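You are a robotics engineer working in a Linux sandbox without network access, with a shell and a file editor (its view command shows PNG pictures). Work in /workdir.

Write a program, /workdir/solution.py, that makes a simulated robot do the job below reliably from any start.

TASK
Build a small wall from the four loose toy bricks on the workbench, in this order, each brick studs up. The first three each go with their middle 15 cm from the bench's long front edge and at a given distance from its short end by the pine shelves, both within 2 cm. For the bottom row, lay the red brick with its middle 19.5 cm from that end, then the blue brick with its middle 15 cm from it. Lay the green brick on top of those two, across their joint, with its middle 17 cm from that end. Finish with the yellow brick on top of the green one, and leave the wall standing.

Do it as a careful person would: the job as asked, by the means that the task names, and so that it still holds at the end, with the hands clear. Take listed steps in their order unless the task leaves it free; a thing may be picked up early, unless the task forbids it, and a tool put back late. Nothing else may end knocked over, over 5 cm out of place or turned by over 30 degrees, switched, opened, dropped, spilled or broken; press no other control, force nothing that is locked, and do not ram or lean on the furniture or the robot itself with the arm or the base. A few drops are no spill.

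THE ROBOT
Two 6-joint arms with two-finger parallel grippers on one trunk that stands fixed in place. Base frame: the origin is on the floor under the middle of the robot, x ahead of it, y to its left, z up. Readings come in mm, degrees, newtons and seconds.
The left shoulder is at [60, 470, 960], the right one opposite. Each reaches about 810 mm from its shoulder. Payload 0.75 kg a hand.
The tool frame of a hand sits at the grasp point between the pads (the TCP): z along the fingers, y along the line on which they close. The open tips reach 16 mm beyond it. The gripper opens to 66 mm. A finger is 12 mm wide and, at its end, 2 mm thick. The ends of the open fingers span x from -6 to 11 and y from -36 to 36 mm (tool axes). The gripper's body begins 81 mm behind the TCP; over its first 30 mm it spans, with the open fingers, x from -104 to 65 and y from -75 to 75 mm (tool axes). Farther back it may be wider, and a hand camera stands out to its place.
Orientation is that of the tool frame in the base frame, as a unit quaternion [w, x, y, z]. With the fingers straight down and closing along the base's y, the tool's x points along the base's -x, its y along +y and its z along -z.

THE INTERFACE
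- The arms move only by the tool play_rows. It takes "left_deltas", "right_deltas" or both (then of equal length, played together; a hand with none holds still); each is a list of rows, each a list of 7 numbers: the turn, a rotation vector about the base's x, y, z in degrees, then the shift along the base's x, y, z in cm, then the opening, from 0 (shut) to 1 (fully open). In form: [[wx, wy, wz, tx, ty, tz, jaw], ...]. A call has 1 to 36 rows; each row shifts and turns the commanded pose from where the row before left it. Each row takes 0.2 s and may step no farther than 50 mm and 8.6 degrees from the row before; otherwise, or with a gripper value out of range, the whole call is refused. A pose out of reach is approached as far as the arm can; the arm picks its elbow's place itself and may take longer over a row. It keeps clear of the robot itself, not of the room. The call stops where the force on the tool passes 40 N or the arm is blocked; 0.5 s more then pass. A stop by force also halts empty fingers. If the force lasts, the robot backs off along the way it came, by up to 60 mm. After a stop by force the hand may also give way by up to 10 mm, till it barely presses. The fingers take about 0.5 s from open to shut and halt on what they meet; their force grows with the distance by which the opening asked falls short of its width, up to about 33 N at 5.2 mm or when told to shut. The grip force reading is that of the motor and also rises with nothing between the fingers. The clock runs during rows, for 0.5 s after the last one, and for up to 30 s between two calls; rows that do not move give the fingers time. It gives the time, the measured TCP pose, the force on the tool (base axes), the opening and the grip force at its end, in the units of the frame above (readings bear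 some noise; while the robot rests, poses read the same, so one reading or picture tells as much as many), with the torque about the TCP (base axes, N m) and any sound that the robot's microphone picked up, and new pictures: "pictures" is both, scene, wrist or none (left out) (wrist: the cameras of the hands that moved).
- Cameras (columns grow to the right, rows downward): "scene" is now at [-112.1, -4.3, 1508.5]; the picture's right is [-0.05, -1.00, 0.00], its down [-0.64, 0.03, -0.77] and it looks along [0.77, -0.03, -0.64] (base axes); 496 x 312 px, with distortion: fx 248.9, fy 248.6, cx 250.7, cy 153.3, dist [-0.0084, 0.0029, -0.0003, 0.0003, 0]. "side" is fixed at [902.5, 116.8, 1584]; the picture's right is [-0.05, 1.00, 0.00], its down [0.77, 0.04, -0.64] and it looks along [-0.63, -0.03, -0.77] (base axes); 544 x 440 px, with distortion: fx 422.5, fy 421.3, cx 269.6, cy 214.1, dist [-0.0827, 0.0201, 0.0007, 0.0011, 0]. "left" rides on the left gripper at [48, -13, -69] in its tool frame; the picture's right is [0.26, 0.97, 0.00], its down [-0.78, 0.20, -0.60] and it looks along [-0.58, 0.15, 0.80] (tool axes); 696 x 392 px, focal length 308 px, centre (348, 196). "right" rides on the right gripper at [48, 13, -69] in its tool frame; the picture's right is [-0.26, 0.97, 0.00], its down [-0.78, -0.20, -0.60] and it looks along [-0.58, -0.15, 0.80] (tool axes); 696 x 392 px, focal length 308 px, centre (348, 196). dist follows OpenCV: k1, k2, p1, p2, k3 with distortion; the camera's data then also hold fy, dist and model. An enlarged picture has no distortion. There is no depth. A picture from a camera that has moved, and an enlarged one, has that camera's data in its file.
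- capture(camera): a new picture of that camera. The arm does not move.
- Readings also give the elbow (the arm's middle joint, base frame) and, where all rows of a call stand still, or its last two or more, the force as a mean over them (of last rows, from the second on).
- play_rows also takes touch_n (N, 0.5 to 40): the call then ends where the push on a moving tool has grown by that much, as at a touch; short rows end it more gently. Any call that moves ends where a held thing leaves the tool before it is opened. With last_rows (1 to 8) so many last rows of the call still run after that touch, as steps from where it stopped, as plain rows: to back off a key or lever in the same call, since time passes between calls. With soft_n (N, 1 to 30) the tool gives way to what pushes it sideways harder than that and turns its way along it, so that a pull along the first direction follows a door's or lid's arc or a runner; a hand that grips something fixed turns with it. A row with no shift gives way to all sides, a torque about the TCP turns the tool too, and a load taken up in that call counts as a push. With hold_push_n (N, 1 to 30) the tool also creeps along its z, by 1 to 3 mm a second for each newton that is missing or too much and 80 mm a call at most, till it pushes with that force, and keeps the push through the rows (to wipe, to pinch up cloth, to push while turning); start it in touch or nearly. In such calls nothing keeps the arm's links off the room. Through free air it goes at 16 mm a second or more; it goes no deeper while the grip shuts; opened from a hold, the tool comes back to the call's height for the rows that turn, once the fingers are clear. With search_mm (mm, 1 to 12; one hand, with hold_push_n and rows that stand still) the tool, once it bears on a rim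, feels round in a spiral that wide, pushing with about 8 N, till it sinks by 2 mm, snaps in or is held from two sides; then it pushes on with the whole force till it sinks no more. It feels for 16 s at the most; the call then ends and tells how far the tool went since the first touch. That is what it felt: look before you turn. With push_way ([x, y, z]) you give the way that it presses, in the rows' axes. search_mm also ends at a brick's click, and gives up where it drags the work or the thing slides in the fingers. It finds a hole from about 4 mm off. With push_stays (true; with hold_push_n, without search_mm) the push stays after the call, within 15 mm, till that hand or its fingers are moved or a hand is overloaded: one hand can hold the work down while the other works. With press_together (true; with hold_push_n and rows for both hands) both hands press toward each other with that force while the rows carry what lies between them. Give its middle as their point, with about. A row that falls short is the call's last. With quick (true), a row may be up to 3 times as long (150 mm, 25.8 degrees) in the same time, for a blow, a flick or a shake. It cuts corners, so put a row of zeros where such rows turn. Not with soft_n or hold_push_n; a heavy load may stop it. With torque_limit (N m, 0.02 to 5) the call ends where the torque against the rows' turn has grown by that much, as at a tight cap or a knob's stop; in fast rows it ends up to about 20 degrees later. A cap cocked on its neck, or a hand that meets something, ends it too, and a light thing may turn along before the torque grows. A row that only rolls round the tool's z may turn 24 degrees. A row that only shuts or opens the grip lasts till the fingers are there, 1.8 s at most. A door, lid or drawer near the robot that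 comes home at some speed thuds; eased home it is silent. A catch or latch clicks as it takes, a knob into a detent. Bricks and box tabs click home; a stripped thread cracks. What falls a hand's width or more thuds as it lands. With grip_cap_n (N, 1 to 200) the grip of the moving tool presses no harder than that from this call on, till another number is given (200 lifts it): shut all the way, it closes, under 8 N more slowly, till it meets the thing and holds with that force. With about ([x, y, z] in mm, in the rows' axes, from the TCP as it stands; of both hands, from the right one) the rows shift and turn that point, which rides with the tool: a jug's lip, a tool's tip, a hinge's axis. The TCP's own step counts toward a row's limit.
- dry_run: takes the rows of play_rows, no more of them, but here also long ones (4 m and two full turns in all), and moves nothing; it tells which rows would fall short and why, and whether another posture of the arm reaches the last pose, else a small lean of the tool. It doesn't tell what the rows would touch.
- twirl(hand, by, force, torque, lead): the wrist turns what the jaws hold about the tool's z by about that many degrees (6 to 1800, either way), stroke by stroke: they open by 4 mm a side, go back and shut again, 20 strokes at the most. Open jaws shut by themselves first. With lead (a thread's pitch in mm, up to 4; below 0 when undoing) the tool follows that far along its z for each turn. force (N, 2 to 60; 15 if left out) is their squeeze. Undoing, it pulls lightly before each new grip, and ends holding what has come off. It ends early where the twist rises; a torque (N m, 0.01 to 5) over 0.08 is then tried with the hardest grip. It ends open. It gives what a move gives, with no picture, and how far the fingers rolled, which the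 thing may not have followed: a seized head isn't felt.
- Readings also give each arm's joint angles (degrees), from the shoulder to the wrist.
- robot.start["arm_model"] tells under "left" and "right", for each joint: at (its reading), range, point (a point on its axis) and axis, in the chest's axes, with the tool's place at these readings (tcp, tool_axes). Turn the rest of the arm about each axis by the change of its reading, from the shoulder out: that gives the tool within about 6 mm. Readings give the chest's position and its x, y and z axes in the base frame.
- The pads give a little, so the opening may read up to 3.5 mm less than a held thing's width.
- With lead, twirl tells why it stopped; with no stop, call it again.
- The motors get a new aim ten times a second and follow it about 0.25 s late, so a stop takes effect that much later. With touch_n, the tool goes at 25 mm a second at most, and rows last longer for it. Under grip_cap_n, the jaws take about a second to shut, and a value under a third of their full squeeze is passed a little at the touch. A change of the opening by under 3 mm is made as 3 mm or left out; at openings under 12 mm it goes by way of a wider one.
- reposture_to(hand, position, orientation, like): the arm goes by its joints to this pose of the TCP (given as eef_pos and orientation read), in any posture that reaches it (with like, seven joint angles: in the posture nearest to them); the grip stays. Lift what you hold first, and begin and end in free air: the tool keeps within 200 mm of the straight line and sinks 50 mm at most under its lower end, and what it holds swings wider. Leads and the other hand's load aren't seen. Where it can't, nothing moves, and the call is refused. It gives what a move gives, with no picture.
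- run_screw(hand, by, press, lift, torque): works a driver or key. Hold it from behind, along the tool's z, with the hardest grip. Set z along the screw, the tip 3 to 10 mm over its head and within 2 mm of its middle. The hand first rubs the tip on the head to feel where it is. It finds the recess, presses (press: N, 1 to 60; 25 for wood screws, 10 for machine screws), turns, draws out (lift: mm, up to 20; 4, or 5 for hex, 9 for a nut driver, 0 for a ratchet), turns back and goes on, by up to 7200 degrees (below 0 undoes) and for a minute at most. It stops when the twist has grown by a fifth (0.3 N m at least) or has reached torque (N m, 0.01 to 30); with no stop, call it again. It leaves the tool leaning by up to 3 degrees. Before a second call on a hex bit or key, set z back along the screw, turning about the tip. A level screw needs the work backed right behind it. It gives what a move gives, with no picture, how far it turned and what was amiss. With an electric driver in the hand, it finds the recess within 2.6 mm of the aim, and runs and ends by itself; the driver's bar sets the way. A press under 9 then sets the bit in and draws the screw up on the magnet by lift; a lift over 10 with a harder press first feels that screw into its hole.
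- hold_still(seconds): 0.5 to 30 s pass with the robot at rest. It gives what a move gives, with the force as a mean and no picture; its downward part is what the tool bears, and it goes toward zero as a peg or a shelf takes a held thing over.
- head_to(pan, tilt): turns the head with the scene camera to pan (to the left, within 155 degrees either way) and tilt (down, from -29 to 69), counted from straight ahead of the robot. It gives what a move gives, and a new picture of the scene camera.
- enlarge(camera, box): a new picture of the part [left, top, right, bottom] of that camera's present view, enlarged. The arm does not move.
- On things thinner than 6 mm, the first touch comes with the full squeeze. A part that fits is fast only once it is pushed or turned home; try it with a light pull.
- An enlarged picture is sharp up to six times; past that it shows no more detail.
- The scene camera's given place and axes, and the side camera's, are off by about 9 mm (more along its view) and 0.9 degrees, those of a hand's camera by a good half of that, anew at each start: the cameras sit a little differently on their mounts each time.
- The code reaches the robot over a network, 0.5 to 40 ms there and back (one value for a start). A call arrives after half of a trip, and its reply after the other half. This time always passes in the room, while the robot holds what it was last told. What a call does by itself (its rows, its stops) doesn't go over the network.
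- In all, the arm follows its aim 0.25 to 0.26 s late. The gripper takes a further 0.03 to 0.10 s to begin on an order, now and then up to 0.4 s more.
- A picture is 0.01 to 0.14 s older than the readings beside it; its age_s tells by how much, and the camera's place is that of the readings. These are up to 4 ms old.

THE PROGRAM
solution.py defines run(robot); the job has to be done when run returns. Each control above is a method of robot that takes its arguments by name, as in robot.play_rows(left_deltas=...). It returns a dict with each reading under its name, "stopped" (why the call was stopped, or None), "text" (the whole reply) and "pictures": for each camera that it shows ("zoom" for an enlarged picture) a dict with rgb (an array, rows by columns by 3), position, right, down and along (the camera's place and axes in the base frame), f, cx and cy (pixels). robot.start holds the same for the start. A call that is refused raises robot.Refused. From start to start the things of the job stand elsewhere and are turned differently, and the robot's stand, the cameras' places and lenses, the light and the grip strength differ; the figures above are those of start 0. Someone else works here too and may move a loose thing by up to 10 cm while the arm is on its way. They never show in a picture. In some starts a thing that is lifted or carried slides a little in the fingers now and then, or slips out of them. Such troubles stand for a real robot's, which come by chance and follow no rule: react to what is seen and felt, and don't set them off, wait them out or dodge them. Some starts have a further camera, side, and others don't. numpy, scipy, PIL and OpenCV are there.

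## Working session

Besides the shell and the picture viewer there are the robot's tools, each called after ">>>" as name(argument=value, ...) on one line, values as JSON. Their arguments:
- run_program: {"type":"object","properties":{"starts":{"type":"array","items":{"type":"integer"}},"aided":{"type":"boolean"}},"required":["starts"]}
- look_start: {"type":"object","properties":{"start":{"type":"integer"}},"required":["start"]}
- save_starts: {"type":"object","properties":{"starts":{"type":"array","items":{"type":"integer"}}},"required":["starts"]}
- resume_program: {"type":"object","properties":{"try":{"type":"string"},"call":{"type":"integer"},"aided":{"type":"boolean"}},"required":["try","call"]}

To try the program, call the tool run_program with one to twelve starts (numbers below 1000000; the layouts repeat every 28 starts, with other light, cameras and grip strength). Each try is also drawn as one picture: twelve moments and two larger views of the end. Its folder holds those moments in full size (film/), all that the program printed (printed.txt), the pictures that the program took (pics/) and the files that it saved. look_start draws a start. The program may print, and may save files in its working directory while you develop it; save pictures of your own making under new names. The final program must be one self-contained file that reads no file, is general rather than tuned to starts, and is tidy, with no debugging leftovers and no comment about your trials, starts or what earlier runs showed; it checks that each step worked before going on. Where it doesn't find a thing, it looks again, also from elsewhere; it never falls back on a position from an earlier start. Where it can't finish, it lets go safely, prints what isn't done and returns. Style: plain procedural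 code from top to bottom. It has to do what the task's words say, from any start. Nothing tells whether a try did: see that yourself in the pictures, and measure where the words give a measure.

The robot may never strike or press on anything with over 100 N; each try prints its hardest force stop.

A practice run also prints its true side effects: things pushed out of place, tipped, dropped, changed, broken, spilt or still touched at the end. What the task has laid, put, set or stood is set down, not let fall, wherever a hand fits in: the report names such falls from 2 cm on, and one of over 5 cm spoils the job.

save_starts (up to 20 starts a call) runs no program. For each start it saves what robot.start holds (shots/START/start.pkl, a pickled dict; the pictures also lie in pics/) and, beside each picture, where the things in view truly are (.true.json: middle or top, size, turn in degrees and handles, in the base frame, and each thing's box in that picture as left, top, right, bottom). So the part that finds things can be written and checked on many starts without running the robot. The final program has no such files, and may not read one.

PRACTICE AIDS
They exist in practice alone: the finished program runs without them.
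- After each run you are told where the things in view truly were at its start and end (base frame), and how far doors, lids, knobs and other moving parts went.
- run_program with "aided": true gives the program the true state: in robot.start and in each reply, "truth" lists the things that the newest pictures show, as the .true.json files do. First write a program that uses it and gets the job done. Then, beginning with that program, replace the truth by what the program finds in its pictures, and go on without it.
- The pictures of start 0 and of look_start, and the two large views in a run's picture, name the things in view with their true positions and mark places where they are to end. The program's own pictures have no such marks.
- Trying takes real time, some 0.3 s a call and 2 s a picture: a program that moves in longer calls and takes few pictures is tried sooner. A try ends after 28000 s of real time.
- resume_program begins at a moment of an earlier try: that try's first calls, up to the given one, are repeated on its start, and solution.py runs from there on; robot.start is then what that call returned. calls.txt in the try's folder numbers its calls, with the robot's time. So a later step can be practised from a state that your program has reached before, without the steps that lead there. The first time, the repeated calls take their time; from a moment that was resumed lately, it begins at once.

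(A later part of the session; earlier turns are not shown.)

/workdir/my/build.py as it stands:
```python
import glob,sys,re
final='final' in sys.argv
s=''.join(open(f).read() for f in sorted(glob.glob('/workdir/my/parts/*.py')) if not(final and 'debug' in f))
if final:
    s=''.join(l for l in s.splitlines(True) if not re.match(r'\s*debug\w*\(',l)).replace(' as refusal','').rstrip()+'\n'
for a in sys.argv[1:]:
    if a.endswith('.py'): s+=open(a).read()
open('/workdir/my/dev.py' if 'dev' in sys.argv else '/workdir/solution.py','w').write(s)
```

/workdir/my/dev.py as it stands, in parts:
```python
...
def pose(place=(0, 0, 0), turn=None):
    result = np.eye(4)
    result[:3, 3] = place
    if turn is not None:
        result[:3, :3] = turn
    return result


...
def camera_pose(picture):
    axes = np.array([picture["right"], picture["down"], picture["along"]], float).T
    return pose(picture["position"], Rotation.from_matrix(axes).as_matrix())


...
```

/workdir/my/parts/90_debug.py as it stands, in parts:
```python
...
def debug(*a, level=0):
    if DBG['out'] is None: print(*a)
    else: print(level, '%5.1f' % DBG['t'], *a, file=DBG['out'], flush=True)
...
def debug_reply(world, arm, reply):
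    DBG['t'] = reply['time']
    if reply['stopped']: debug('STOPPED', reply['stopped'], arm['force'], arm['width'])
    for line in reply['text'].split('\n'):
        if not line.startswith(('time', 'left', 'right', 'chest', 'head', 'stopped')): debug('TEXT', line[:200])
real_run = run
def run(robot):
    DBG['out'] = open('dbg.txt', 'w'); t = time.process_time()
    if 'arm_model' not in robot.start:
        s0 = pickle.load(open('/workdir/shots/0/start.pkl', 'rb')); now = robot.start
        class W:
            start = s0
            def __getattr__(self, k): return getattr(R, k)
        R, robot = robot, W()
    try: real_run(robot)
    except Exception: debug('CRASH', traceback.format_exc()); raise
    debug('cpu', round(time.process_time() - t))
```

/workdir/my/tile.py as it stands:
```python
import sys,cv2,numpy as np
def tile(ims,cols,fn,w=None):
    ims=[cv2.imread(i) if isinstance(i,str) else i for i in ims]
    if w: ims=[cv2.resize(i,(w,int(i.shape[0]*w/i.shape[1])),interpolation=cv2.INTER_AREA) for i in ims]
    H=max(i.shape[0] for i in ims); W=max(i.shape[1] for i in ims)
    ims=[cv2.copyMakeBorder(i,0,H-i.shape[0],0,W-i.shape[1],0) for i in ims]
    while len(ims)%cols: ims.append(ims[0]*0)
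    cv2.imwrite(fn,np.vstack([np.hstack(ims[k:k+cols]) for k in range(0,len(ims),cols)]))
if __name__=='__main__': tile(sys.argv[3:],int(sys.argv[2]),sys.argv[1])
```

```bash
cd /workdir && cat my/parts/40_survey.py my/parts/20_vision.py
```

```text
# ---------------------------------------------------------------- looking with the head

def turn_head(world, target):
    way = np.asarray(target, float) - world["scene"]["position"]
    pan, tilt = np.degrees([np.arctan2(way[1], way[0]), np.arctan2(-way[2], norm(way[:2]))])
    reply = world["robot"].head_to(pan=float(pan), tilt=float(np.clip(tilt, 0, 68)))
    world["scene"] = reply["pictures"]["scene"]


def head_view(world, target, focal_length):
    """An enlarged picture from the head around a point."""
    scene = world["scene"]
    size = np.array(scene["rgb"].shape[1::-1], float)
    half = size / 2 / np.clip(focal_length / scene["f"], 1.1, 6)
    seen = apply(inv(nudged(camera_pose(scene), world["state"][SLOT["head"]])), target)
    middle = np.clip(scene["f"] * seen[:2] / seen[2] + (scene["cx"], scene["cy"]), half, size - half)
    picture = world["robot"].enlarge(camera="scene", box=np.r_[middle - half, middle + half].tolist())["pictures"]["zoom"]
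    return dict(make_view(picture), arm=None, read=camera_pose(picture))


def bare_top(view):
    """The largest patch of brightly lit wood."""
    wood = view["like"]["wood"] > 0.5
    if not wood.any():
        return wood
    bright = wood & (view["value"] > 0.68 * np.percentile(view["value"][wood], 70))
    bright = cv2.morphologyEx(bright.astype(np.uint8), cv2.MORPH_OPEN, np.ones((5, 5), np.uint8))
    count, labels, stats, _ = cv2.connectedComponentsWithStats(bright)
    return labels == 1 + (np.argmax(stats[1:, cv2.CC_STAT_AREA]) if count > 1 else 0)


def to_pixels(world, view, ground):
    """Where points of the bench's plane, given by x and y, show in a view."""
    return project(view, apply(inv(view_pose(view, world["state"])), np.insert(ground, 2, bench_height(world), axis=-1)))


def first_drop(world, view, starts, outward, reach):
    """How far outward from a row of points the top first turns darker all along the row, and by how much."""
    depths = np.arange(0, reach, 1.0)
    pixels = to_pixels(world, view, starts[:, None] + depths[:, None] * outward)
    light = np.log(sample(view["value"], pixels) + 0.02)
    drops = np.median((light[:, :-4] - light[:, 4:]) * in_picture(view, pixels[:, 4:]), axis=0)
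    first = np.argmax(drops > 0.07)
    if drops[first] <= 0.07:
        return 0.0, 0.0
    near = slice(max(first - 2, 0), first + 8)
    return np.average(depths[2:-2][near], weights=(drops[near] - 0.6 * drops[near].max()).clip(0)), drops[near].max()


def corner_from(world, view, middle):
    """From a point on the top: the corner that points at the robot and the directions of its two edges."""
    edges = []
    for angle in np.arctan2(-middle[1], -middle[0]) + np.radians(np.arange(-85, 86)):
        outward, along = np.array([[np.cos(angle), np.sin(angle)], [-np.sin(angle), np.cos(angle)]])
        edges.append((outward, *first_drop(world, view, middle + np.outer(range(-100, 101, 10), along), outward, 800)))
    pairs = [(first, second) for k, first in enumerate(edges) for second in edges[k + 88:k + 93]]
    outwards, depths, drops = zip(*max(pairs, key=lambda pair: pair[0][2] * pair[1][2]))
    return (middle + solve(outwards, depths), -outwards[0], -outwards[1]) if min(drops) > 0 else None


def rough_corner(world, view):
    """Seeks the corner from the middle of the bare top, then from points near it until two searches agree."""
    room = cv2.distanceTransform(np.pad(bare_top(view), 1).astype(np.uint8), cv2.DIST_L2, 5)
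    found = corner_from(world, view, on_plane(view, world["state"], cv2.minMaxLoc(room)[3])[:2])
    for inset in (170, 140, 190, 120):
        if found is None:
            break
        corner, along, inward = found
        found = corner_from(world, view, corner + inset * (along + inward))
        if found and norm(found[0] - corner) < 12:
            return found
    return None


def trace_edge(world, view, corner, along, inward):
    """Two pixels, far apart, on an edge of the top."""
    spans = np.arange(50, 350, 40)
    rows = corner + 25 * inward + (spans[:, None] + np.arange(-20, 21, 2))[..., None] * along
    depths, drops = np.transpose([first_drop(world, view, row, -inward, 45) for row in rows])
    lines = [np.polyfit(spans[[a, b]], depths[[a, b]], 1) for a, b in itertools.combinations(range(len(spans)), 2)]
    good = max(((np.abs(np.polyval(line, spans) - depths) < 1.2) & (drops > 0) for line in lines), key=np.sum)
    if good.sum() < 4:
        return None
    ends, line = spans[good][[0, -1]], np.polyfit(spans[good], depths[good], 1)
    return to_pixels(world, view, corner + np.outer(ends, along) + np.outer(25 - np.polyval(line, ends), inward))


def find_bench(world, view):
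    """Measures the bench's corner; its front edge is the one along which the top runs on farther."""
    rough = rough_corner(world, view)
    if rough is None:
        return False
    corner, along, inward = rough
    wide = dict(make_view(world["scene"]), arm=None, read=camera_pose(world["scene"]))
    top = on_plane(wide, world["state"], np.argwhere(bare_top(wide))[:, ::-1])[:, :2] - corner
    debug("extents", np.percentile(top @ along, 98), np.percentile(top @ inward, 98))
    if len(top) and np.percentile(top @ along, 98) < np.percentile(top @ inward, 98):
        along, inward = inward, along
    front, end = trace_edge(world, view, corner, along, inward), trace_edge(world, view, corner, inward, along)
    if front is None or end is None:
        return False
    world["state"][SLOT["bench"][[0, 1, 3]]] = (*corner, np.degrees(np.arctan2(along[1], along[0])))
    side = np.sign(along[0] * inward[1] - along[1] * inward[0])

    def misfit(state):
        points = apply(inv(bench_pose(state)), on_plane(view, state, np.vstack([front, end])))
        return np.r_[side * points[:2, 1] + ROUNDING, points[2:, 0]]

    if not correct(world, misfit, 0.5 * np.eye(4), view_parts(view)):
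        return False
    world["side"] = side
    return True


def on_bench(world, from_end, from_front, height=0.0, yaw=0.0):
    return bench_pose(world["state"]) @ flat_pose(from_end, world["side"] * from_front, height, yaw)


def bench_place(world, points):
    """Distances from the short end and the front edge, and height over the top."""
    return apply(inv(bench_pose(world["state"])), points) * (1, world["side"], 1)


def overview(world):
    return head_view(world, on_bench(world, 200, 130)[:3, 3], 560)


def map_clutter(world, view):
    """A plan of the bench top, a millimetre a cell, that marks all but bare wood and the bricks."""
    hue, saturation, value = cv2.split(cv2.cvtColor(cv2.GaussianBlur(view["rgb"], (0, 0), 1) / 255, cv2.COLOR_RGB2HSV))
    top = bare_top(view)
    usual_hue, usual_saturation, usual_value = (np.median(channel[top]) for channel in (hue, saturation, value))
    off_hue = np.abs(wrap(hue - usual_hue))
    strange = ((value < 0.45 * usual_value) | ((off_hue > 9) & (value < 0.9))
               | ((off_hue > 3) & (saturation > usual_saturation + 0.06))
               | ((saturation < 0.5 * usual_saturation) & (value < usual_value))).astype(np.uint8)
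    back = inv(view_pose(view, world["state"]))
    for colour in world["bricks"]:
        strange[cv2.dilate(silhouette(view, BRICK, back @ brick_pose(world, colour)), np.ones((9, 9), np.uint8)) > 0] = 0
    cells = np.stack(np.meshgrid(*(np.arange(size) - MAP_RIM for size in MAP_SIZE), [0], indexing="ij"), -1)[:, :, 0]
    pixels = project(view, apply(back @ bench_pose(world["state"]), cells * (1, world["side"], 1)))
    plan = (sample(strange.astype(np.float32), pixels) > 0.5) | ~in_picture(view, pixels)
    plan = (plan & (cells[..., :2].min(-1) > 5)).astype(np.uint8)
    plan = cv2.morphologyEx(plan, cv2.MORPH_OPEN, np.ones((13, 13), np.uint8))
    return cv2.morphologyEx(plan, cv2.MORPH_CLOSE, np.ones((31, 31), np.uint8))


def colour_patches(world, view, colour):
    """Places on the bench, in reach, where a brick-sized patch of this colour shows; likeliest first."""
    _, _, stats, centres = cv2.connectedComponentsWithStats((view["like"][colour] > 0.5).astype(np.uint8))
    eye = view_pose(view, world["state"])[:3, 3]
    patches = []
    for area, centre in zip(stats[1:, cv2.CC_STAT_AREA], centres[1:]):
        if area < 25:
            continue
        place = on_plane(view, world["state"], centre, HEIGHT / 2)
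        size = area * (norm(place - eye) / view["f"]) ** 2 / (1.1 * LENGTH * WIDTH)
        spare = max(arm["links"].sum() - norm(place - arm["shoulder"]) for arm in world["arms"])
        if 0.25 < size < 2.5 and spare > 0 and bench_place(world, place)[:2].min() > -12:
            patches.append((abs(np.log(size)) - min(spare, 100) / 200, place))
    return [place for _, place in sorted(patches, key=lambda patch: patch[0])[:3]]


def rows_at(world, colour, place):
    """The rows in which a brick could rest with its middle over a place: on the bench or on another brick."""
    under = [brick_pose(world, other) for other in world["bricks"] if other != colour]
    return {0} | {round((lowest(where) - bench_height(world)) / HEIGHT) + 1 for where in under
                  if norm(apply(where, brick_points())[:, :2] - place[:2], axis=1).min() < 8}


def recognise(world, view, colour, place):
    """The best fit of a brick, lying in any way, to a patch of colour seen at a place; with its row."""
    back, others = inv(view_pose(view, world["state"])), blockers(world, view, colour)
    pixel, fits = project(view, apply(back, place)), []
    for row, turn in itertools.product(range(4), FACES + LEANS):
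        rest = shifted(resting(turn), (0, 0, row * HEIGHT))
        middle = on_plane(view, world["state"], pixel, apply(rest, MIDDLE)[2])
        if row in rows_at(world, colour, middle):
            guesses = [back @ flat_pose(*middle[:2], bench_height(world), yaw) @ rest for yaw in range(0, 180, 12)]
            fit = search_brick(view, colour, guesses, (6, 6, 6, 6, 6, 6), others)
            fit = fit and fit_brick(view, colour, fit["pose"], (40, 40, 40, 8, 8, 8), others)
            fits.append(fit and dict(fit, row=row, score=fit["score"] * (1.15 if turn == FACES[0] else 1)))
    return best_fit(fits)


def start_tracking(world, view, colour, fit):
    """Enters a newly found brick in the filter: lying flat in a row if the picture allows it, else as seen."""
    where = view_pose(view, world["state"]) @ fit["pose"]
    middle, pixel = apply(where, MIDDLE), project(view, apply(fit["pose"], MIDDLE))
    for row in [fit["row"]] + sorted(rows_at(world, colour, middle) - {fit["row"]}) + [fit["row"]]:
        lowered = shifted(where, on_plane(view, world["state"], pixel, row * HEIGHT + middle[2] - lowest(where)) - middle)
        set_brick(world, colour, laid_flat(lowered, lowest(lowered)), (100, 100, 0.1, 0.1, 0.1, 30))
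        if take_in(world, view, colour, fit):
            return
    set_brick(world, colour, lowered, (100, 100, 5, 20, 20, 30))
    take_in(world, view, colour, fit)


def passes_by(world, view, place, where):
    """Whether the line of sight to a place runs through or just past a brick."""
    eye = view_pose(view, world["state"])[:3, 3]
    return norm(np.cross(apply(where, MIDDLE) - eye, place - eye)) < LENGTH / 2 * norm(place - eye)


def find_brick(world, view, colour, elsewhere=False):
    """Searches a whole view for a brick, with close-ups where it is the head's; tells whether it was found."""
    for place in colour_patches(world, view, colour):
        if elsewhere and colour in world["bricks"] and passes_by(world, view, place, brick_pose(world, colour)):
            continue
        close = view if view["arm"] else head_view(world, place, 1500)
        fit = recognise(world, close, colour, place)
        debug_fit(world, close, colour, fit, "recognise")
        if fit and fit["share"] > 0.75 and fit["count"] >= 20 and fit["score"] > 0.55 * fit["count"]:
            start_tracking(world, close, colour, fit)
            return True
    return False


def is_covered(world, colour):
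    """Whether another brick lies on this one."""
    offsets = [apply(brick_pose(world, other), MIDDLE) - apply(brick_pose(world, colour), MIDDLE) for other in world["bricks"]]
    return any(offset[2] > HEIGHT / 2 and norm(offset[:2]) < LENGTH - 5 for offset in offsets)


def survey(world):
    """Checks every brick with the head, finds those that are not where they were, and maps the clutter."""
    view = overview(world)
    for colour in COLOURS:
        known = colour in world["bricks"]
        if known and sight_brick(world, head_view(world, brick_pose(world, colour)[:3, 3], 1500), colour):
            continue
        if not find_brick(world, view, colour) and known and not is_covered(world, colour):
            del world["bricks"][colour]
    world["clutter"] = map_clutter(world, view)
    debug_survey(world, view)


# ---------------------------------------------------------------- pictures

def camera_pose(picture):
    axes = np.array([picture["right"], picture["down"], picture["along"]], float).T
    return pose(picture["position"], Rotation.from_matrix(axes).as_matrix())


def make_view(picture):
    """A picture with its lens and, for each pixel, how much it looks like each brick and like wood."""
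    rgb = cv2.GaussianBlur(np.asarray(picture["rgb"], np.float32), (0, 0), 0.7)
    hue, saturation, value = cv2.split(cv2.cvtColor(rgb / 255, cv2.COLOR_RGB2HSV))
    hue = np.where(hue > 300, hue - 360, hue)
    woody = (hue > 20) & (hue < 45) & (saturation > 0.15) & (saturation < 0.68) & (value > 0.3) & (value < 0.98)
    wood = float(np.median(hue[woody])) if woody.sum() > 500 else 32.0
    vivid = ramp(saturation * value, 0.02, 0.055) * ramp(saturation + 0.3 * value, 0.28, 0.38)
    bands = dict(red=(-35, -25, wood - 23, wood - 16), yellow=(wood + 3, wood + 7, 62, 70),
                 green=(60, 80, 170, 185), blue=(180, 195, 255, 275), wood=(wood - 9, wood - 6, wood + 5, wood + 8))
    like = {name: (vivid * ramp(hue, a, b) * ramp(hue, d, c)).astype(np.float32)
            for name, (a, b, c, d) in bands.items()}
    coolness = (rgb[..., 2] - rgb[..., 0]) / (rgb[..., 2] + rgb[..., 0] + 10)  # in warm light, shaded blue is black
    like["blue"] = np.maximum(like["blue"], 0.45 * ramp(coolness, -0.15, -0.03) * ramp(value, 0.35, 0.25))
    return dict(rgb=rgb, like=like, value=value, f=float(picture["f"]), size=rgb.shape[1::-1],
                centre=np.array([picture["cx"], picture["cy"]], float) - 0.5)


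def project(view, points):
    return view["f"] * points[..., :2] / np.maximum(points[..., 2:], 1) + view["centre"]


def rays(view, pixels):
    flat = (np.asarray(pixels, float) - view["centre"]) / view["f"]
    return np.concatenate([flat, np.ones_like(flat[..., :1])], -1)


def in_picture(view, pixels, margin=0):
    return np.all((pixels >= margin) & (pixels <= np.array(view["size"]) - 1 - margin), -1)


def sample(image, pixels):
    grid = pixels.reshape(len(pixels), -1, 2).astype(np.float32)
    values = cv2.remap(image, grid, None, cv2.INTER_LINEAR, borderMode=cv2.BORDER_REPLICATE)
    return values.reshape(pixels.shape[:-1] + image.shape[2:])


def silhouette(view, body, where):
    """The pixels that a body covers; where is its pose in the camera's frame."""
    mask = np.zeros(view["size"][::-1], np.uint8)
    for piece in apply(where, body["corners"]):
        if piece[:, 2].min() > 5:
            hull = cv2.convexHull(np.round(16 * project(view, piece)).astype(np.int32))
            cv2.fillConvexPoly(mask, hull, 1, shift=4)
    return mask


def edge_points(view, body, where, others=()):
    """Points on the body's visible edges, their normals in the picture, and which are on its outline."""
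    eye = inv(where)[:3, 3]
    facing = np.einsum("esk,ek->es", body["sides"], eye - body["ends"][:, 0]) > 0
    points, normals = [np.zeros((0, 3))], [np.zeros((0, 2))]
    for start, end in body["ends"][facing.any(1)]:
        a, b = project(view, apply(where, [start, end]))
        length = norm(b - a)
        if length > 4:
            count = int(min(length / 4, 2 + norm(end - start) / 1.5))
            points.append(start + np.outer((np.arange(count) + 1) / (count + 1), end - start))
            normals.append(np.tile([(a[1] - b[1]) / length, (b[0] - a[0]) / length], (count, 1)))
    points, normals = np.vstack(points), np.vstack(normals)
    seen = apply(where, points)
    keep = in_picture(view, project(view, seen), 3) & (seen[:, 2] > 10) & ~is_hidden(points, eye, body)
    for other, place in others:
        back = inv(place)
        keep &= ~is_hidden(apply(back, seen), back[:3, 3], other)
    points, normals, seen = points[keep], normals[keep], seen[keep]
    aside = 1.5 * np.c_[normals, np.zeros(len(normals))] * seen[:, 2:] / view["f"]
    before, after = (is_hidden(apply(inv(where), 3 * (seen + way * aside)), eye, body) for way in (-1, 1))
    return points, np.where((after & ~before)[:, None], -normals, normals), before != after


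def find_edges(view, like, pixels, normals, outline, reach):
    """How far along each normal the body's edge lies in the picture, and how clear it is (0 to 1)."""
    steps = np.arange(-int(reach) - 5, int(reach) + 6)
    along = normals[:, ::-1] * (1, -1)
    grid = (pixels[:, None, None] + steps[:, None, None] * normals[:, None, None]
            + np.array([-1.5, 0, 1.5])[:, None] * along[:, None, None])
    colours, likeness = sample(view["rgb"], grid).mean(2), sample(like, grid).mean(2)
    change = colours[:, 5:-3] - colours[:, 3:-5]
    strength = norm(change - 0.5 * change.mean(2, keepdims=True), axis=2)
    count = strength.shape[1]
    inside = sum(likeness[:, k:k + count] for k in (0, 1, 2)) / 3
    outside = sum(likeness[:, k:k + count] for k in (6, 7, 8)) / 3
    fitting = np.where(outline[:, None], np.maximum(inside - outside, 0.1 * inside), np.minimum(inside, outside))
    peaks = (strength[:, 1:-1] >= strength[:, :-2]) & (strength[:, 1:-1] > strength[:, 2:])
    clear = (fitting * strength / (strength + 1 + 0.04 * colours[:, 4:-4].mean(2)))[:, 1:-1] * peaks
    best = np.argmax(clear * (1 - 0.4 * (steps[5:-5] / (reach + 1)) ** 2), 1)
    rows = np.arange(len(best))
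    left, top, right = (strength[rows, best + k] for k in range(3))
    between = np.clip(0.5 * (right - left) / np.maximum(2 * top - left - right, 1e-6), -0.5, 0.5)
    return steps[5:-5][best] + between, clear[rows, best]


def pose_slopes(view, where, points, normals):
    """How each edge point moves along its normal, in pixels, as the body is nudged."""
    seen = apply(where, points)
    pull = np.c_[normals, -np.sum(normals * seen[:, :2], 1) / seen[:, 2]] * view["f"] / seen[:, 2:]
    pull = pull @ where[:3, :3]
    return np.c_[pull, np.radians(np.cross(points, pull))]


def fit_brick(view, colour, guess, doubt, others=(), reaches=(4, 3, 2, 1.5, 1, 0.7, 0.5, 0.5)):
    """Fits the brick's edges to the picture, starting from a guess with six standard deviations.

    Gives its pose in the camera's frame, the information that the picture holds about that pose,
    how much of its outline was found, and a score for all its edges, those of the studs too; or None."""
    where, prior = guess, np.diag(1 / np.square(np.asarray(doubt, float)))
    for reach in reaches:
        points, normals, outline = edge_points(view, BRICK, where, others)
        if outline.sum() < 10:
            return None
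        if reach > 1:
            points, normals, outline = points[outline], normals[outline], outline[outline]
        span = max(2.0, reach * view["f"] / where[2, 3])
        pixels = project(view, apply(where, points))
        gaps, clear = find_edges(view, view["like"][colour], pixels, normals, outline, span)
        slopes, step = pose_slopes(view, where, points, normals), np.zeros(6)
        for _ in range(4):
            misses = gaps - slopes @ step
            weights = clear / (1 + (misses / (0.3 * span)) ** 2) * min(1, 60 / len(gaps)) / (0.3 * span) ** 2
            information = slopes.T @ (weights[:, None] * slopes)
            step = solve(information + prior, slopes.T @ (weights * gaps) + prior @ difference(where, guess))
        where = nudged(where, step)
    found = (clear > 0.2) & (np.abs(misses) < max(1.2, 0.6 * span))
    return dict(pose=where, information=information, share=found[outline].mean(), count=found[outline].sum(),
                score=np.sum(clear * ramp(np.abs(misses), 1.6, 0.6) - 0.25))


def search_brick(view, colour, guesses, doubt, others):
    """Slides the silhouettes of some guesses with a common middle over the picture, then fits the best one."""
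    middle = apply(guesses[0], MIDDLE)
    if middle[2] < 30 or not in_picture(view, project(view, middle), -40):
        return None
    free = np.ones(view["size"][::-1], np.float32)
    for other, place in others:
        if norm(apply(place, other["corners"].mean((0, 1)))) < norm(middle):
            free[silhouette(view, other, place) > 0] = 0
    scale = view["f"] / middle[2]
    half, reach = int(36 * scale), int(3 * max(doubt[:3]) * scale) + 2
    corner = np.round(project(view, middle)) - half
    size = (2 * (half + reach),) * 2
    cut = np.c_[np.eye(2), reach - corner]
    like, free = (cv2.warpAffine(image, cut, size) for image in (view["like"][colour] * free, free))
    window = dict(view, centre=view["centre"] - corner, size=(2 * half, 2 * half))
    best = (0.08, None, None)
    for guess in guesses:
        inner = silhouette(window, BRICK, guess).astype(np.float32)
        wider = cv2.dilate(inner, np.ones((2 * int(4 * scale) + 1,) * 2, np.uint8))
        score = (cv2.matchTemplate(like, 3 * inner - wider, cv2.TM_CCORR)
                 - cv2.matchTemplate(free, inner, cv2.TM_CCORR)) / max(inner.sum(), 1)
        _, top, _, spot = cv2.minMaxLoc(score)
        if top > best[0]:
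            best = (top, guess, project(view, middle) + np.array(spot) - reach)
    _, where, target = best
    if where is None:
        return None
    spread = np.diag(np.r_[np.square(doubt[:3]), 0, 0, 0])
    for _ in range(3):
        slopes = pose_slopes(view, where, np.array([MIDDLE, MIDDLE]), np.eye(2))
        miss = target - project(view, apply(where, MIDDLE))
        where = nudged(where, spread @ slopes.T @ solve(slopes @ spread @ slopes.T, miss))
    return fit_brick(view, colour, where, doubt, others)


def best_fit(fits):
    """The best of those fits that found most of the brick's outline, or None."""
    good = [fit for fit in fits if fit and fit["share"] > 0.6 and fit["count"] >= 12]
    return max(good, key=lambda fit: fit["score"], default=None)


def fit_fingers(shots, guess):
    """The tool's pose in its camera's frame, from views of the dark fingers at several openings."""
    def tips(view, opening, where):
        points, normals, outline = edge_points(view, solid(finger_pieces(opening, 30)), where)
        keep = outline & (points[:, 2] > TIP[2] - 26)
        return points[keep], normals[keep]

    darks = [ramp(view["value"] / np.percentile(view["value"], 75), 0.6, 0.4).astype(np.float32) for view, _ in shots]
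    trials = np.array(list(itertools.product(np.arange(-18, 19, 1.5), repeat=3)))
    score = -1e-4 * np.sum(trials ** 2, 1)
    for (view, opening), dark in zip(shots, darks):
        points, normals = tips(view, opening, guess)
        pixels = project(view, apply(guess, points + trials[:, None]))
        dark = cv2.GaussianBlur(dark, (0, 0), 3)
        score += (sample(dark, pixels - 5 * normals) - sample(dark, pixels + 5 * normals)).mean(1)
    where = guess @ pose(trials[np.argmax(score)])
    prior = np.diag(1 / np.square([6, 6, 6, 0.3, 0.3, 0.3]))
    for span in (10, 7, 5, 3, 2, 2):
        information, pull, found = prior.copy(), prior @ difference(where, guess), []
        for (view, opening), dark in zip(shots, darks):
            points, normals = tips(view, opening, where)
            pixels = project(view, apply(where, points))
            gaps, clear = find_edges(view, dark, pixels, normals, np.ones(len(points), bool), span)
            slopes = pose_slopes(view, where, points, normals)
            weights = 0.3 * clear / ((0.3 * span) ** 2 + gaps ** 2)
            information += slopes.T @ (weights[:, None] * slopes)
            pull += slopes.T @ (weights * gaps)
            found.extend((clear > 0.2) & (np.abs(gaps) < 1))
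        where = nudged(where, solve(information, pull))
    return where if np.mean(found) > 0.6 else None
```

>>> resume_program(try="010_start20", call=27)

```text
start 20: the program crashed; ended at 46 s after 0 calls; force stops 0; side effects: none; picture: runs/014_start20/film.png
truly, at the start (base frame, mm): building block middle [617.0, 21.0, 867.0], turned -79.0 degrees; building block middle [532.0, -49.0, 867.0], turned 112.0 degrees; building block middle [506.0, 133.0, 867.0], turned 56.0 degrees; building block middle [432.0, 11.0, 867.0], turned -119.0 degrees; wood screw middle [583.0, -166.0, 898.0], slid to 0.0 (shut 0.0, open 15.0); batten with a screw middle [583.0, -166.0, 877.0], turned -135.0 degrees; orange-banded battery pack middle [624.0, -58.0, 885.0], turned -135.0 degrees; cordless driver trigger middle [675.0, -135.0, 885.0], slid to -0.0 (shut 0.0, open 8.0)
truly, at the end (base frame, mm): building block middle [712.0, 23.0, 867.0], turned -80.0 degrees; bare front strip of the workbench top [1131.0, 679.0, 860.0], turned -135.0 degrees; building block middle [532.0, -49.0, 867.0], turned 112.0 degrees; building block middle [506.0, 133.0, 867.0], turned 56.0 degrees; building block middle [432.0, 11.0, 867.0], turned -119.0 degrees; wood screw middle [583.0, -166.0, 898.0], slid to 0.0 (shut 0.0, open 15.0); batten with a screw middle [583.0, -166.0, 877.0], turned -135.0 degrees; cordless driver chuck middle [659.0, -211.0, 885.0], turned to 0.0 degrees (shut 0.0, open 360.0)
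truly, parts that move: wood screw slides from 0 (shut) to 15 (open) mm: 0 at the start, 0 to 0 on the way, 0 at the end; cordless driver trigger slides from 0 (shut) to 8 (open) mm: -0 at the start, -0 to -0 on the way, -0 at the end; cordless driver chuck turns from 0 (shut) to 360 (open) degrees: 0 at the start, 0 to 0 on the way, 0 at the end; battery charger drain key slides from 0 (shut) to 3 (open) mm: -0 at the start, -0 to -0 on the way, -0 at the end; bench drawer marked drivers slides from 0 (shut) to 464 (open) mm: 0 at the start, 0 to 0 on the way, 0 at the end
Traceback (most recent call last):
  File "solution.py", line 1656, in run
    try: real_run(robot)
         ~~~~~~~~^^^^^^^
  File "solution.py", line 1606, in run
    world = make_world(robot)
  File "solution.py", line 450, in make_world
    return dict(robot=robot, arms=[make_arm(robot.start, hand) for hand in ("left", "right")],
                                   ~~~~~~~~^^^^^^^^^^^^^^^^^^^
  File "solution.py", line 405, in make_arm
    at, mount = np.array(model["at"])[moving], inv(camera_pose(start["pictures"][hand])) @ tool
                                                               ~~~~~~~~~~~~~~~~~^^^^^^
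KeyError: 'left'
```

```bash
cd /workdir && python3 - <<'E'
import re
p='my/parts/90_debug.py'; s=open(p).read()
a=s.index("    if 'arm_model' not in robot.start:"); b=s.index("        class W:")
s=s[:a]+"""    if 'left' not in robot.start['pictures'] or 'scene' not in robot.start['pictures']:
        s0 = dict(robot.start); s0.update({k: v for k, v in robot.hold_still(seconds=0.5).items() if k != 'arm_model'})
        s0['pictures'] = {c: robot.capture(camera=c)['pictures'][c] for c in ('left', 'right', 'scene')}
        debug('resume', s0['arm_model']['left']['at'], s0['left_joint angles'], s0['arm_model']['right']['at'], s0['right_joint angles'])
"""+s[b:]
open(p,'w').write(s)
E
python3 my/build.py; cat my/ed.py my/lg.sh my/win.sh
```

```text
import re,glob
def swap(name,new):
    """replace top-level def name by new text"""
    for f in sorted(glob.glob('/workdir/my/parts/*.py')):
        if 'debug' in f and name=='run': continue
        s=open(f).read()
        m=re.search(r'^def %s\(.*?(?=^\S|\Z)'%name,s,re.S|re.M)
        if m:
            tail='\n\n\n' if m.end()<len(s) else '\n\n'
            open(f,'w').write(s[:m.start()]+(new.strip('\n')+tail if new.strip() else '')+s[m.end():]); return
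    raise SystemExit('no def '+name)
def sub(a,b):
    hits=[f for f in glob.glob('/workdir/my/parts/*.py') if a in open(f).read()]
    if len(hits)!=1 or open(hits[0]).read().count(a)!=1: raise SystemExit('bad match %r %s'%(a,hits))
    s=open(hits[0]).read(); open(hits[0],'w').write(s.replace(a,b))
#!/bin/bash
# short log: plans and troubles
for d in "$@"; do echo "== $d"; grep -E '^0|Error|File' $d/dbg.txt | grep -v -E 'survey|extents|gripped|mount|down at' | cut -c3-170 | sed -E 's/\.0( |,|\])/\1/g'; done
#!/bin/bash
awk -v a=$2 -v b=$3 -v l=${4:-2} '$2>=a && $2<=b && $1<=l' runs/$1/dbg.txt | cut -c3-200 | sed -E "s/ +/ /g; s/'//g; s/bench, //"
```

>>> resume_program(try="010_start20", call=27)

```text
start 20: the program crashed; ended at 67 s after 20 calls; force stops 0; side effects: none; picture: runs/015_start20/film.png
truly, at the start (base frame, mm): building block middle [617.0, 21.0, 867.0], turned -79.0 degrees; building block middle [532.0, -49.0, 867.0], turned 112.0 degrees; building block middle [506.0, 133.0, 867.0], turned 56.0 degrees; building block middle [432.0, 11.0, 867.0], turned -119.0 degrees; wood screw middle [583.0, -166.0, 898.0], slid to 0.0 (shut 0.0, open 15.0); batten with a screw middle [583.0, -166.0, 877.0], turned -135.0 degrees; orange-banded battery pack middle [624.0, -58.0, 885.0], turned -135.0 degrees; cordless driver trigger middle [675.0, -135.0, 885.0], slid to -0.0 (shut 0.0, open 8.0)
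truly, at the end (base frame, mm): building block middle [712.0, 23.0, 867.0], turned -80.0 degrees; bare front strip of the workbench top [1131.0, 679.0, 860.0], turned -135.0 degrees; building block middle [532.0, -49.0, 867.0], turned 112.0 degrees; building block middle [506.0, 133.0, 867.0], turned 56.0 degrees; building block middle [432.0, 11.0, 867.0], turned -119.0 degrees; orange-banded battery pack middle [624.0, -58.0, 885.0], turned -135.0 degrees; wood screw middle [583.0, -166.0, 898.0], slid to 0.0 (shut 0.0, open 15.0); batten with a screw middle [583.0, -166.0, 877.0], turned -135.0 degrees; cordless driver chuck middle [659.0, -211.0, 885.0], turned to 0.0 degrees (shut 0.0, open 360.0)
truly, parts that move: wood screw slides from 0 (shut) to 15 (open) mm: 0 at the start, 0 to 0 on the way, 0 at the end; cordless driver trigger slides from 0 (shut) to 8 (open) mm: -0 at the start, -0 to -0 on the way, -0 at the end; cordless driver chuck turns from 0 (shut) to 360 (open) degrees: 0 at the start, 0 to 0 on the way, 0 at the end
Traceback (most recent call last):
  File "solution.py", line 1658, in run
    try: real_run(robot)
         ~~~~~~~~^^^^^^^
  File "solution.py", line 1607, in run
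    laid, trouble = build_wall(world) if locate_bench(world) else ([], "the bench's corner was not found")
                    ~~~~~~~~~~^^^^^^^
  File "solution.py", line 1600, in build_wall
    calibrate(world, arm)
    ~~~~~~~~~^^^^^^^^^^^^
  File "solution.py", line 1341, in calibrate
    mount = fit_fingers(shots, arm["given_mount"])
  File "solution.py", line 378, in fit_fingers
    score += (sample(dark, pixels - 5 * normals) - sample(dark, pixels + 5 * normals)).mean(1)
              ~~~~~~^^^^^^^^^^^^^^^^^^^^^^^^^^^^
  File "solution.py", line 227, in sample
    values = cv2.remap(image, grid, None, cv2.INTER_LINEAR, borderMode=cv2.BORDER_REPLICATE)
cv2.error: OpenCV(4.12.0) /io/opencv/modules/imgproc/src/imgwarp.cpp:1703: error: (-215:Assertion failed) !_map1.empty() in function 'remap'
```

```bash
cd /workdir && head -c 1500 runs/015_start20/dbg.txt
```

```text
0   0.0 resume [49.61, 4.76, 0.0, 71.59, 0.11, 104.31, 49.57] [45.4, -19.5, 0.0, 115.6, -3.7, 81.9, 2.8] [60.59, 17.94, 0.0, 63.82, -0.05, 99.01, 60.54] [44.0, -18.0, 0.0, 116.6, 0.0, 83.0, 0.4]
0   0.0 extents 506.713255980493 4202.130390135138
2   0.0     surprise ['head', 'bench'] 0.4 [-4.9 -7.4 -0.4  0.6]
2   0.0     fit recognise red (1.0, 33, 31)
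1   0.0    view 1
2   0.0     surprise ['head', 'bench', 'red'] 6.0 [-0.5  1.8  2.6  0.3  3.8 -0. ]
2   0.0     fit recognise blue (0.98, 41, 50)
1   0.0    view 2
2   0.0     surprise ['head', 'bench', 'blue'] 0.4 [ 0.9  1.6  2.   0.2 -0.8  0. ]
2   0.0     fit recognise green (1.0, 42, 53)
1   0.0    view 3
2   0.0     surprise ['head', 'bench', 'green'] 17.5 [-0.3  1.1  1.3  5.7  0.1 -0. ]
2   0.0     fit recognise yellow (0.98, 43, 61)
1   0.0    view 4
2   0.0     surprise ['head', 'bench', 'yellow'] 1.8 [ 0.1 -0.5  0.1 -1.5  0.5  0. ]
1   0.0    view 5
0   0.0 survey 5 bench [305.5  29.6 853.1  44.9] r [291.4 296.3   0. ] 55/0 b [111.1 218.4   0. ] 67/0 g [222.4  70.   -0. ] 10/0 y [ 82.6 103.8   0. ] 16/0
0   0.0 PLAN none
0  66.5 CRASH Traceback (most recent call last):
  File "solution.py", line 1658, in run
    try: real_run(robot)
         ~~~~~~~~^^^^^^^
  File "solution.py", line 1607, in run
    laid, trouble = build_wall(world) if locate_bench(world) else ([], "the bench's corner was not found")
                    ~~~~~~~~~~^^^^^^^
  File "solution.py", line 1600, in build_wall
    calibrate(world, arm)
    ~~~~
```

```bash
cd /workdir && python3 - <<'E'
p='my/parts/90_debug.py'; s=open(p).read()
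a=s.index("        debug('resume'"); b=s.index("        class W:")
s=s[:a]+"""        for h in ('left', 'right'):
            m = s0['arm_model'][h]; pic = s0['pictures'][h]
            t0 = pose(s0["chest position"], np.array(s0["chest axes"]).T) @ pose(m['tcp'], np.array(m['tool_axes']).T)
            t1 = pose(s0[h + '_eef_pos'], Rotation.from_quat(np.roll(s0[h + '_orientation'], -1)).as_matrix())
            c = t0 @ inv(t1) @ camera_pose(pic)
            pic.update(position=c[:3, 3], right=c[:3, 0], down=c[:3, 1], along=c[:3, 2])
"""+s[b:]
open(p,'w').write(s)
E
python3 my/build.py
```

```text
(no output)
```

>>> resume_program(try="010_start20", call=27)

```text
start 20: the program ran to its end; ended at 1191 s after 498 calls; force stops 1, the hardest at 40 N; side effects: none; picture: runs/016_start20/film.png
truly, at the start (base frame, mm): building block middle [617.0, 21.0, 867.0], turned -79.0 degrees; building block middle [532.0, -49.0, 867.0], turned 112.0 degrees; building block middle [506.0, 133.0, 867.0], turned 56.0 degrees; building block middle [432.0, 11.0, 867.0], turned -119.0 degrees; wood screw middle [583.0, -166.0, 898.0], slid to 0.0 (shut 0.0, open 15.0); batten with a screw middle [583.0, -166.0, 877.0], turned -135.0 degrees; orange-banded battery pack middle [624.0, -58.0, 885.0], turned -135.0 degrees; cordless driver trigger middle [675.0, -135.0, 885.0], slid to -0.0 (shut 0.0, open 8.0)
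truly, at the end (base frame, mm): building block middle [723.0, 22.0, 867.0], turned -84.0 degrees; bare front strip of the workbench top [1131.0, 679.0, 860.0], turned -135.0 degrees; building block middle [532.0, -49.0, 867.0], turned 112.0 degrees; building block middle [506.0, 133.0, 867.0], turned 56.0 degrees; building block middle [432.0, 11.0, 867.0], turned -119.0 degrees; wood screw middle [583.0, -166.0, 898.0], slid to 0.0 (shut 0.0, open 15.0); batten with a screw middle [583.0, -166.0, 877.0], turned -135.0 degrees; cordless driver chuck middle [659.0, -211.0, 885.0], turned to 0.0 degrees (shut 0.0, open 360.0)
truly, parts that move: wood screw slides from 0 (shut) to 15 (open) mm: 0 at the start, 0 to 0 on the way, 0 at the end; cordless driver trigger slides from 0 (shut) to 8 (open) mm: -0 at the start, -0 to -0 on the way, -0 at the end; cordless driver chuck turns from 0 (shut) to 360 (open) degrees: 0 at the start, 0 to 0 on the way, 0 at the end; battery charger drain key slides from 0 (shut) to 3 (open) mm: -0 at the start, -0 to -0 on the way, -0 at the end; bench drawer marked drivers slides from 0 (shut) to 464 (open) mm: 0 at the start, 0 to 0 on the way, 0 at the end
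Not done: the red brick could not be laid. Not in the wall: red, blue, green, yellow.
```

```bash
cd /workdir && my/lg.sh runs/016_start20 | head -50; my/win.sh 016_start20 60 120 1 | head -60
```

```text
== runs/016_start20
  0 PLAN fetch red left tilt 61 [13. -0. 17.] [ 9.6 54.2  0. ] 15
 70.9 PLAN fetch red left tilt 61 [13.   6.5 17. ] [27.5 47.6  0. ] 16
 87.6 STOPPED stopped in row 4 (left hand): the force on the tool passed its limit at 40 N (the readings are from after the stop); the commanded pose is now the measure
 87.6 TEXT stops so far: 1, the hardest at 40 N
 95.4 TEXT stops so far: 1, the hardest at 40 N
 95.4 PLAN fetch red left tilt 61 [13.   6.5 17. ] [-42.1  35.4   0. ] 10
104.8 TEXT stops so far: 1, the hardest at 40 N
107.4 TEXT stops so far: 1, the hardest at 40 N
110.4 TEXT stops so far: 1, the hardest at 40 N
112.9 TEXT stops so far: 1, the hardest at 40 N
115.2 TEXT stops so far: 1, the hardest at 40 N
119.8 TEXT stops so far: 1, the hardest at 40 N
119.8   press [-1.1  0.5 -6.8  0.3  0.2 -0.1] [-15.7  17.   10.7]
125.4 TEXT stops so far: 1, the hardest at 40 N
125.4   pulled [ 0.1  0.3  4.4 -0.3 -0.2  0.1] [ 15.4 -15.4 -12.1]
127.3 TEXT stops so far: 1, the hardest at 40 N
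136 TEXT stops so far: 1, the hardest at 40 N
136 PLAN fetch red left tilt 61 [13.   6.5 17. ] [-27.5  47.6   0. ] 9
145.8 TEXT stops so far: 1, the hardest at 40 N
149.4 TEXT stops so far: 1, the hardest at 40 N
152.3 TEXT stops so far: 1, the hardest at 40 N
154.9 TEXT stops so far: 1, the hardest at 40 N
157.7 TEXT stops so far: 1, the hardest at 40 N
157.7   press [-2.7 -0.5 -6.2  0.5  0.8 -0.6] [ 24.5 -10.9   3.7]
163.3 TEXT stops so far: 1, the hardest at 40 N
163.3   pulled [-1.5 -2.6  2.7 -0.2  0.1 -0.5] [ 14.9  -9.1 -10.4]
165.3 TEXT stops so far: 1, the hardest at 40 N
173.6 TEXT stops so far: 1, the hardest at 40 N
173.6 PLAN fetch red left tilt 61 [13.   6.5 17. ] [-27.5  47.6   0. ] 9
182.8 TEXT stops so far: 1, the hardest at 40 N
186.1 TEXT stops so far: 1, the hardest at 40 N
188.9 TEXT stops so far: 1, the hardest at 40 N
191.3 TEXT stops so far: 1, the hardest at 40 N
194.4 TEXT stops so far: 1, the hardest at 40 N
194.4   press [-0.2  0.3 -6.9  0.3  0.1 -0.2] [-15.8   6.8   8.1]
200.1 TEXT stops so far: 1, the hardest at 40 N
200.1   pulled [-0.5 -1.3  3.4 -0.2  0.2 -0.4] [ 17.8 -10.4 -11.8]
202.3 TEXT stops so far: 1, the hardest at 40 N
210.1 TEXT stops so far: 1, the hardest at 40 N
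210.1 PLAN fetch red left tilt 61 [13.   6.5 17. ] [-27.5  47.6   0. ] 9
220.5 TEXT stops so far: 1, the hardest at 40 N
223.8 TEXT stops so far: 1, the hardest at 40 N
227.1 TEXT stops so far: 1, the hardest at 40 N
230.7 TEXT stops so far: 1, the hardest at 40 N
230.7   press [-2.2  0.9 -7.1  0.3  0.9 -0. ] [-26.9  12.1   7. ]
236.3 TEXT stops so far: 1, the hardest at 40 N
236.3   pulled [ 0.5 -0.7  5.1 -0.2 -0.2 -0.5] [ 12.4  -6.9 -10.9]
238.2 TEXT stops so far: 1, the hardest at 40 N
246.9 TEXT stops so far: 1, the hardest at 40 N
 66.2 mount left [ 2.6 6.2 4.8 -0. -0.1 -0.1]
 66.2 view 6
 70.9 view 7
 70.9 view 8
 70.9 view 9
 70.9 view 10
 70.9 view 11
 70.9 survey 11 bench [297.5 28. 854.8 44.5] r [289.9 293.4 -0. ] 55/0 b [110.1 216. -0. ] 67/0 g [221. 69.3 0. ] 10/0 y [ 82.2 103.1 -0. ] 16/0
 70.9 PLAN fetch red left tilt 61 [13. 6.5 17. ] [27.5 47.6 0. ] 16
 80.4 view 12
 80.4 pick 20 [ 13.2 -5. -22.1 0.4 -0.5 0.6]
 83.4 settle [ 0.5 0.1 1.9 0. -0.3 0.1] [-27.9 20. 1.3]
 83.4 view 13
 83.4 pick 20 [ 0.1 0.2 2.4 0.2 -0.4 0.2]
 83.4 pick 0 [ 11.6 -7.8 -17.6 0.2 -0.4 0.2]
 86.3 settle [ 0.2 -0.4 1.5 -0.2 -0.3 0.1] [-27.4 21.6 2.5]
 87.6 STOPPED stopped in row 4 (left hand): the force on the tool passed its limit at 40 N (the readings are from after the stop); the commanded pose is now the measured one [-25.5 19.6 0.3] 0.0
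 87.6 TEXT stops so far: 1, the hardest at 40 N
 95.4 TEXT stops so far: 1, the hardest at 40 N
 95.4 view 14
 95.4 view 15
 95.4 view 16
 95.4 view 17
 95.4 view 18
 95.4 survey 18 bench [293.5 26.1 857.4 44.6] r [288.5 291.4 -0. ] 55/0 b [109.6 215.2 -0. ] 67/0 g [220. 69. 0.] 10/0 y [ 81.9 102.7 -0. ] 16/0
 95.4 PLAN fetch red left tilt 61 [13. 6.5 17. ] [-42.1 35.4 0. ] 10
104.8 TEXT stops so far: 1, the hardest at 40 N
104.8 view 19
104.8 pick 20 [ 13.8 -14. -22.6 -0.2 -0.5 -0.1]
107.4 TEXT stops so far: 1, the hardest at 40 N
107.4 settle [ 0.5 -0.4 1.9 -0. -0.1 -0. ] [-19.7 21.5 4.4]
107.4 view 20
107.4 pick 20 [ 0.6 0.1 2. 0.1 -0.2 0.1]
107.4 pick 0 [ 11.5 -8.7 -18. 0.1 -0.2 0.1]
110.4 TEXT stops so far: 1, the hardest at 40 N
110.4 settle [ 0.8 -0.8 1.5 -0.2 -0.4 0. ] [-20.5 21.8 5.2]
112.9 TEXT stops so far: 1, the hardest at 40 N
112.9 settle [-1. -0.8 1.1 -0.2 -0.2 -0.2] [ 0.8 -1.5 3.7]
115.2 TEXT stops so far: 1, the hardest at 40 N
115.2 settle [-0.7 -0.2 -0.8 -0.1 0.2 0.1] [-20.6 21.9 6.1]
115.2 view 21
115.2 pick 0 [-0.3 0.3 -0.2 0. -0.1 0.2]
119.8 TEXT stops so far: 1, the hardest at 40 N
119.8 press [-1.1 0.5 -6.8 0.3 0.2 -0.1] [-15.7 17. 10.7]
```

View /workdir/runs/016_start20/film.png

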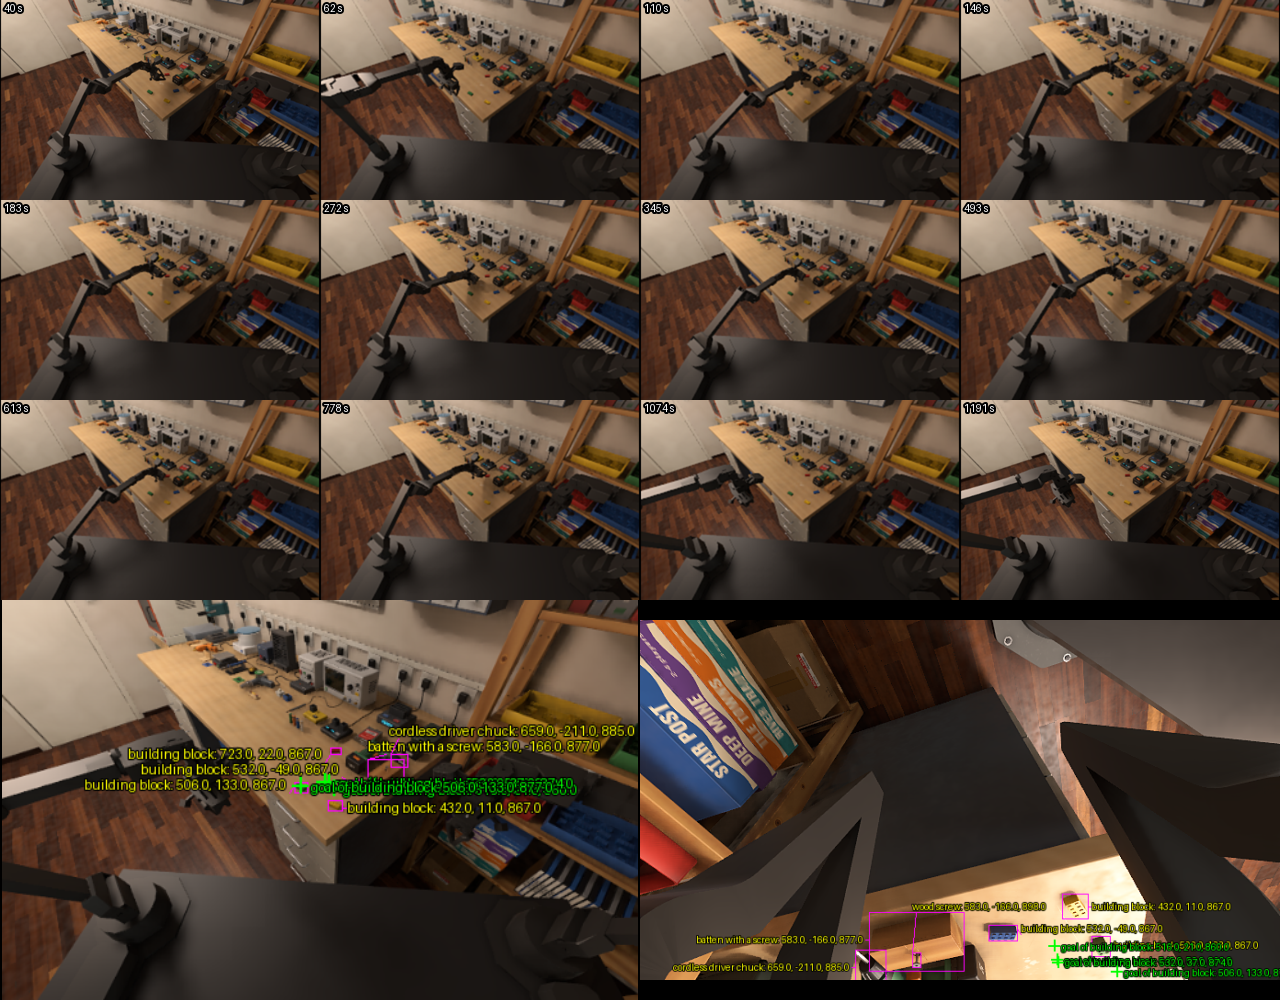

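```bash
cd /workdir && sed -i "s/'chest', 'head', 'stopped'))/'chest', 'head', 'stop'))/" my/parts/90_debug.py && rm -f my/t1.png && python3 my/tile.py my/t1.png 2 runs/016_start20/v021.jpg runs/016_start20/v022.jpg; grep -E 'survey' runs/016_start20/dbg.txt | sed -E 's/.*bench \[[^]]*\] //' | cut -c1-34 | uniq | tr '\n' ' '; grep -E 'press|pulled' runs/016_start20/dbg.txt | cut -c3-90 | head -20
```

```text
r [290.8 294.4  -0. ] 55/0 b [110. r [289.9 293.4  -0. ] 55/0 b [110. r [288.5 291.4  -0. ] 55/0 b [109. r [289.  290.6   0. ] 55/0 b [109. r [289.5 290.9   0. ] 55/0 b [109. r [289.8 291.1  -0. ] 55/0 b [109. r [289.9 291.2  -0. ] 55/0 b [109. r [290.  291.4   0. ] 55/0 b [109. r [290.1 291.5   0. ] 55/0 b [109. r [290.2 291.6   0. ] 55/0 b [109. r [290.3 291.8   0. ] 55/0 b [109. r [290.5 292.    0. ] 56/0 b [110. r [290.3 292.4   0. ] 56/0 b [110. r [290.5 292.4   0. ] 56/0 b [110. r [290.2 292.3   0. ] 55/0 b [110. r [290.5 292.5   0. ] 55/0 b [109. r [290.7 292.7   0. ] 56/0 b [109. r [290.6 293.    0. ] 56/0 b [110. r [290.5 293.2   0. ] 55/0 b [110. r [290.6 293.3   0. ] 55/0 b [109. r [290.7 293.4   0. ] 56/0 b [109. r [290.8 293.4   0. ] 56/0 b [109. r [296.6 299.5  -0. ] 51/0 b [110. r [296.6 299.6  -0. ] 50/0 b [110. r [296.6 299.7  -0. ] 50/0 b [110. r [296.7 299.7  -0. ] 50/0 b [110. 119.8   press [-1.1  0.5 -6.8  0.3  0.2 -0.1] [-15.7  17.   10.7]
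125.4   pulled [ 0.1  0.3  4.4 -0.3 -0.2  0.1] [ 15.4 -15.4 -12.1]
157.7   press [-2.7 -0.5 -6.2  0.5  0.8 -0.6] [ 24.5 -10.9   3.7]
163.3   pulled [-1.5 -2.6  2.7 -0.2  0.1 -0.5] [ 14.9  -9.1 -10.4]
194.4   press [-0.2  0.3 -6.9  0.3  0.1 -0.2] [-15.8   6.8   8.1]
200.1   pulled [-0.5 -1.3  3.4 -0.2  0.2 -0.4] [ 17.8 -10.4 -11.8]
230.7   press [-2.2  0.9 -7.1  0.3  0.9 -0. ] [-26.9  12.1   7. ]
236.3   pulled [ 0.5 -0.7  5.1 -0.2 -0.2 -0.5] [ 12.4  -6.9 -10.9]
266.2   press [-1.2  0.3 -6.9  0.2  0.7 -0.3] [-23.8  11.    8.1]
272.0   pulled [-0.6 -0.6  4.6 -0.1 -0.1 -0.4] [ 18.3  -9.9 -11.1]
308.7   press [-2.6 -0.1 -6.9  0.5  1.1 -0.3] [-25.9  11.2   8.3]
314.3   pulled [-0.4  0.6  4.   0.1  0.2 -0.4] [ 20.9 -10.4  -9.6]
348.9   press [-2.1  1.  -7.   0.6  0.8 -0.2] [ 7.4 -4.4  5.7]
354.4   pulled [-2.7 -1.2  3.9 -0.1  0.3 -0.3] [ 19.5 -10.5 -10.9]
386.8   press [-2.7  1.2 -7.   0.6  0.7 -0.1] [-0.4  0.1  5.3]
392.6   pulled [-1.3 -2.2  4.4 -0.1  0.1 -0.3] [ 20.3 -10.7 -10.5]
424.0   press [-2.1  1.2 -7.1  0.6  1.  -0. ] [-2.3  0.2  5.1]
429.8   pulled [-0.8 -0.7  3.6  0.1  0.3 -0.3] [ 21.2 -10.7 -11.1]
460.4   press [-3.6  0.1 -7.   0.5  1.2 -0.3] [-0.7  0.3  6.2]
466.2   pulled [-1.2 -1.   4.5 -0.4 -0.2 -0.4] [ 19.1  -9.7 -12. ]
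```

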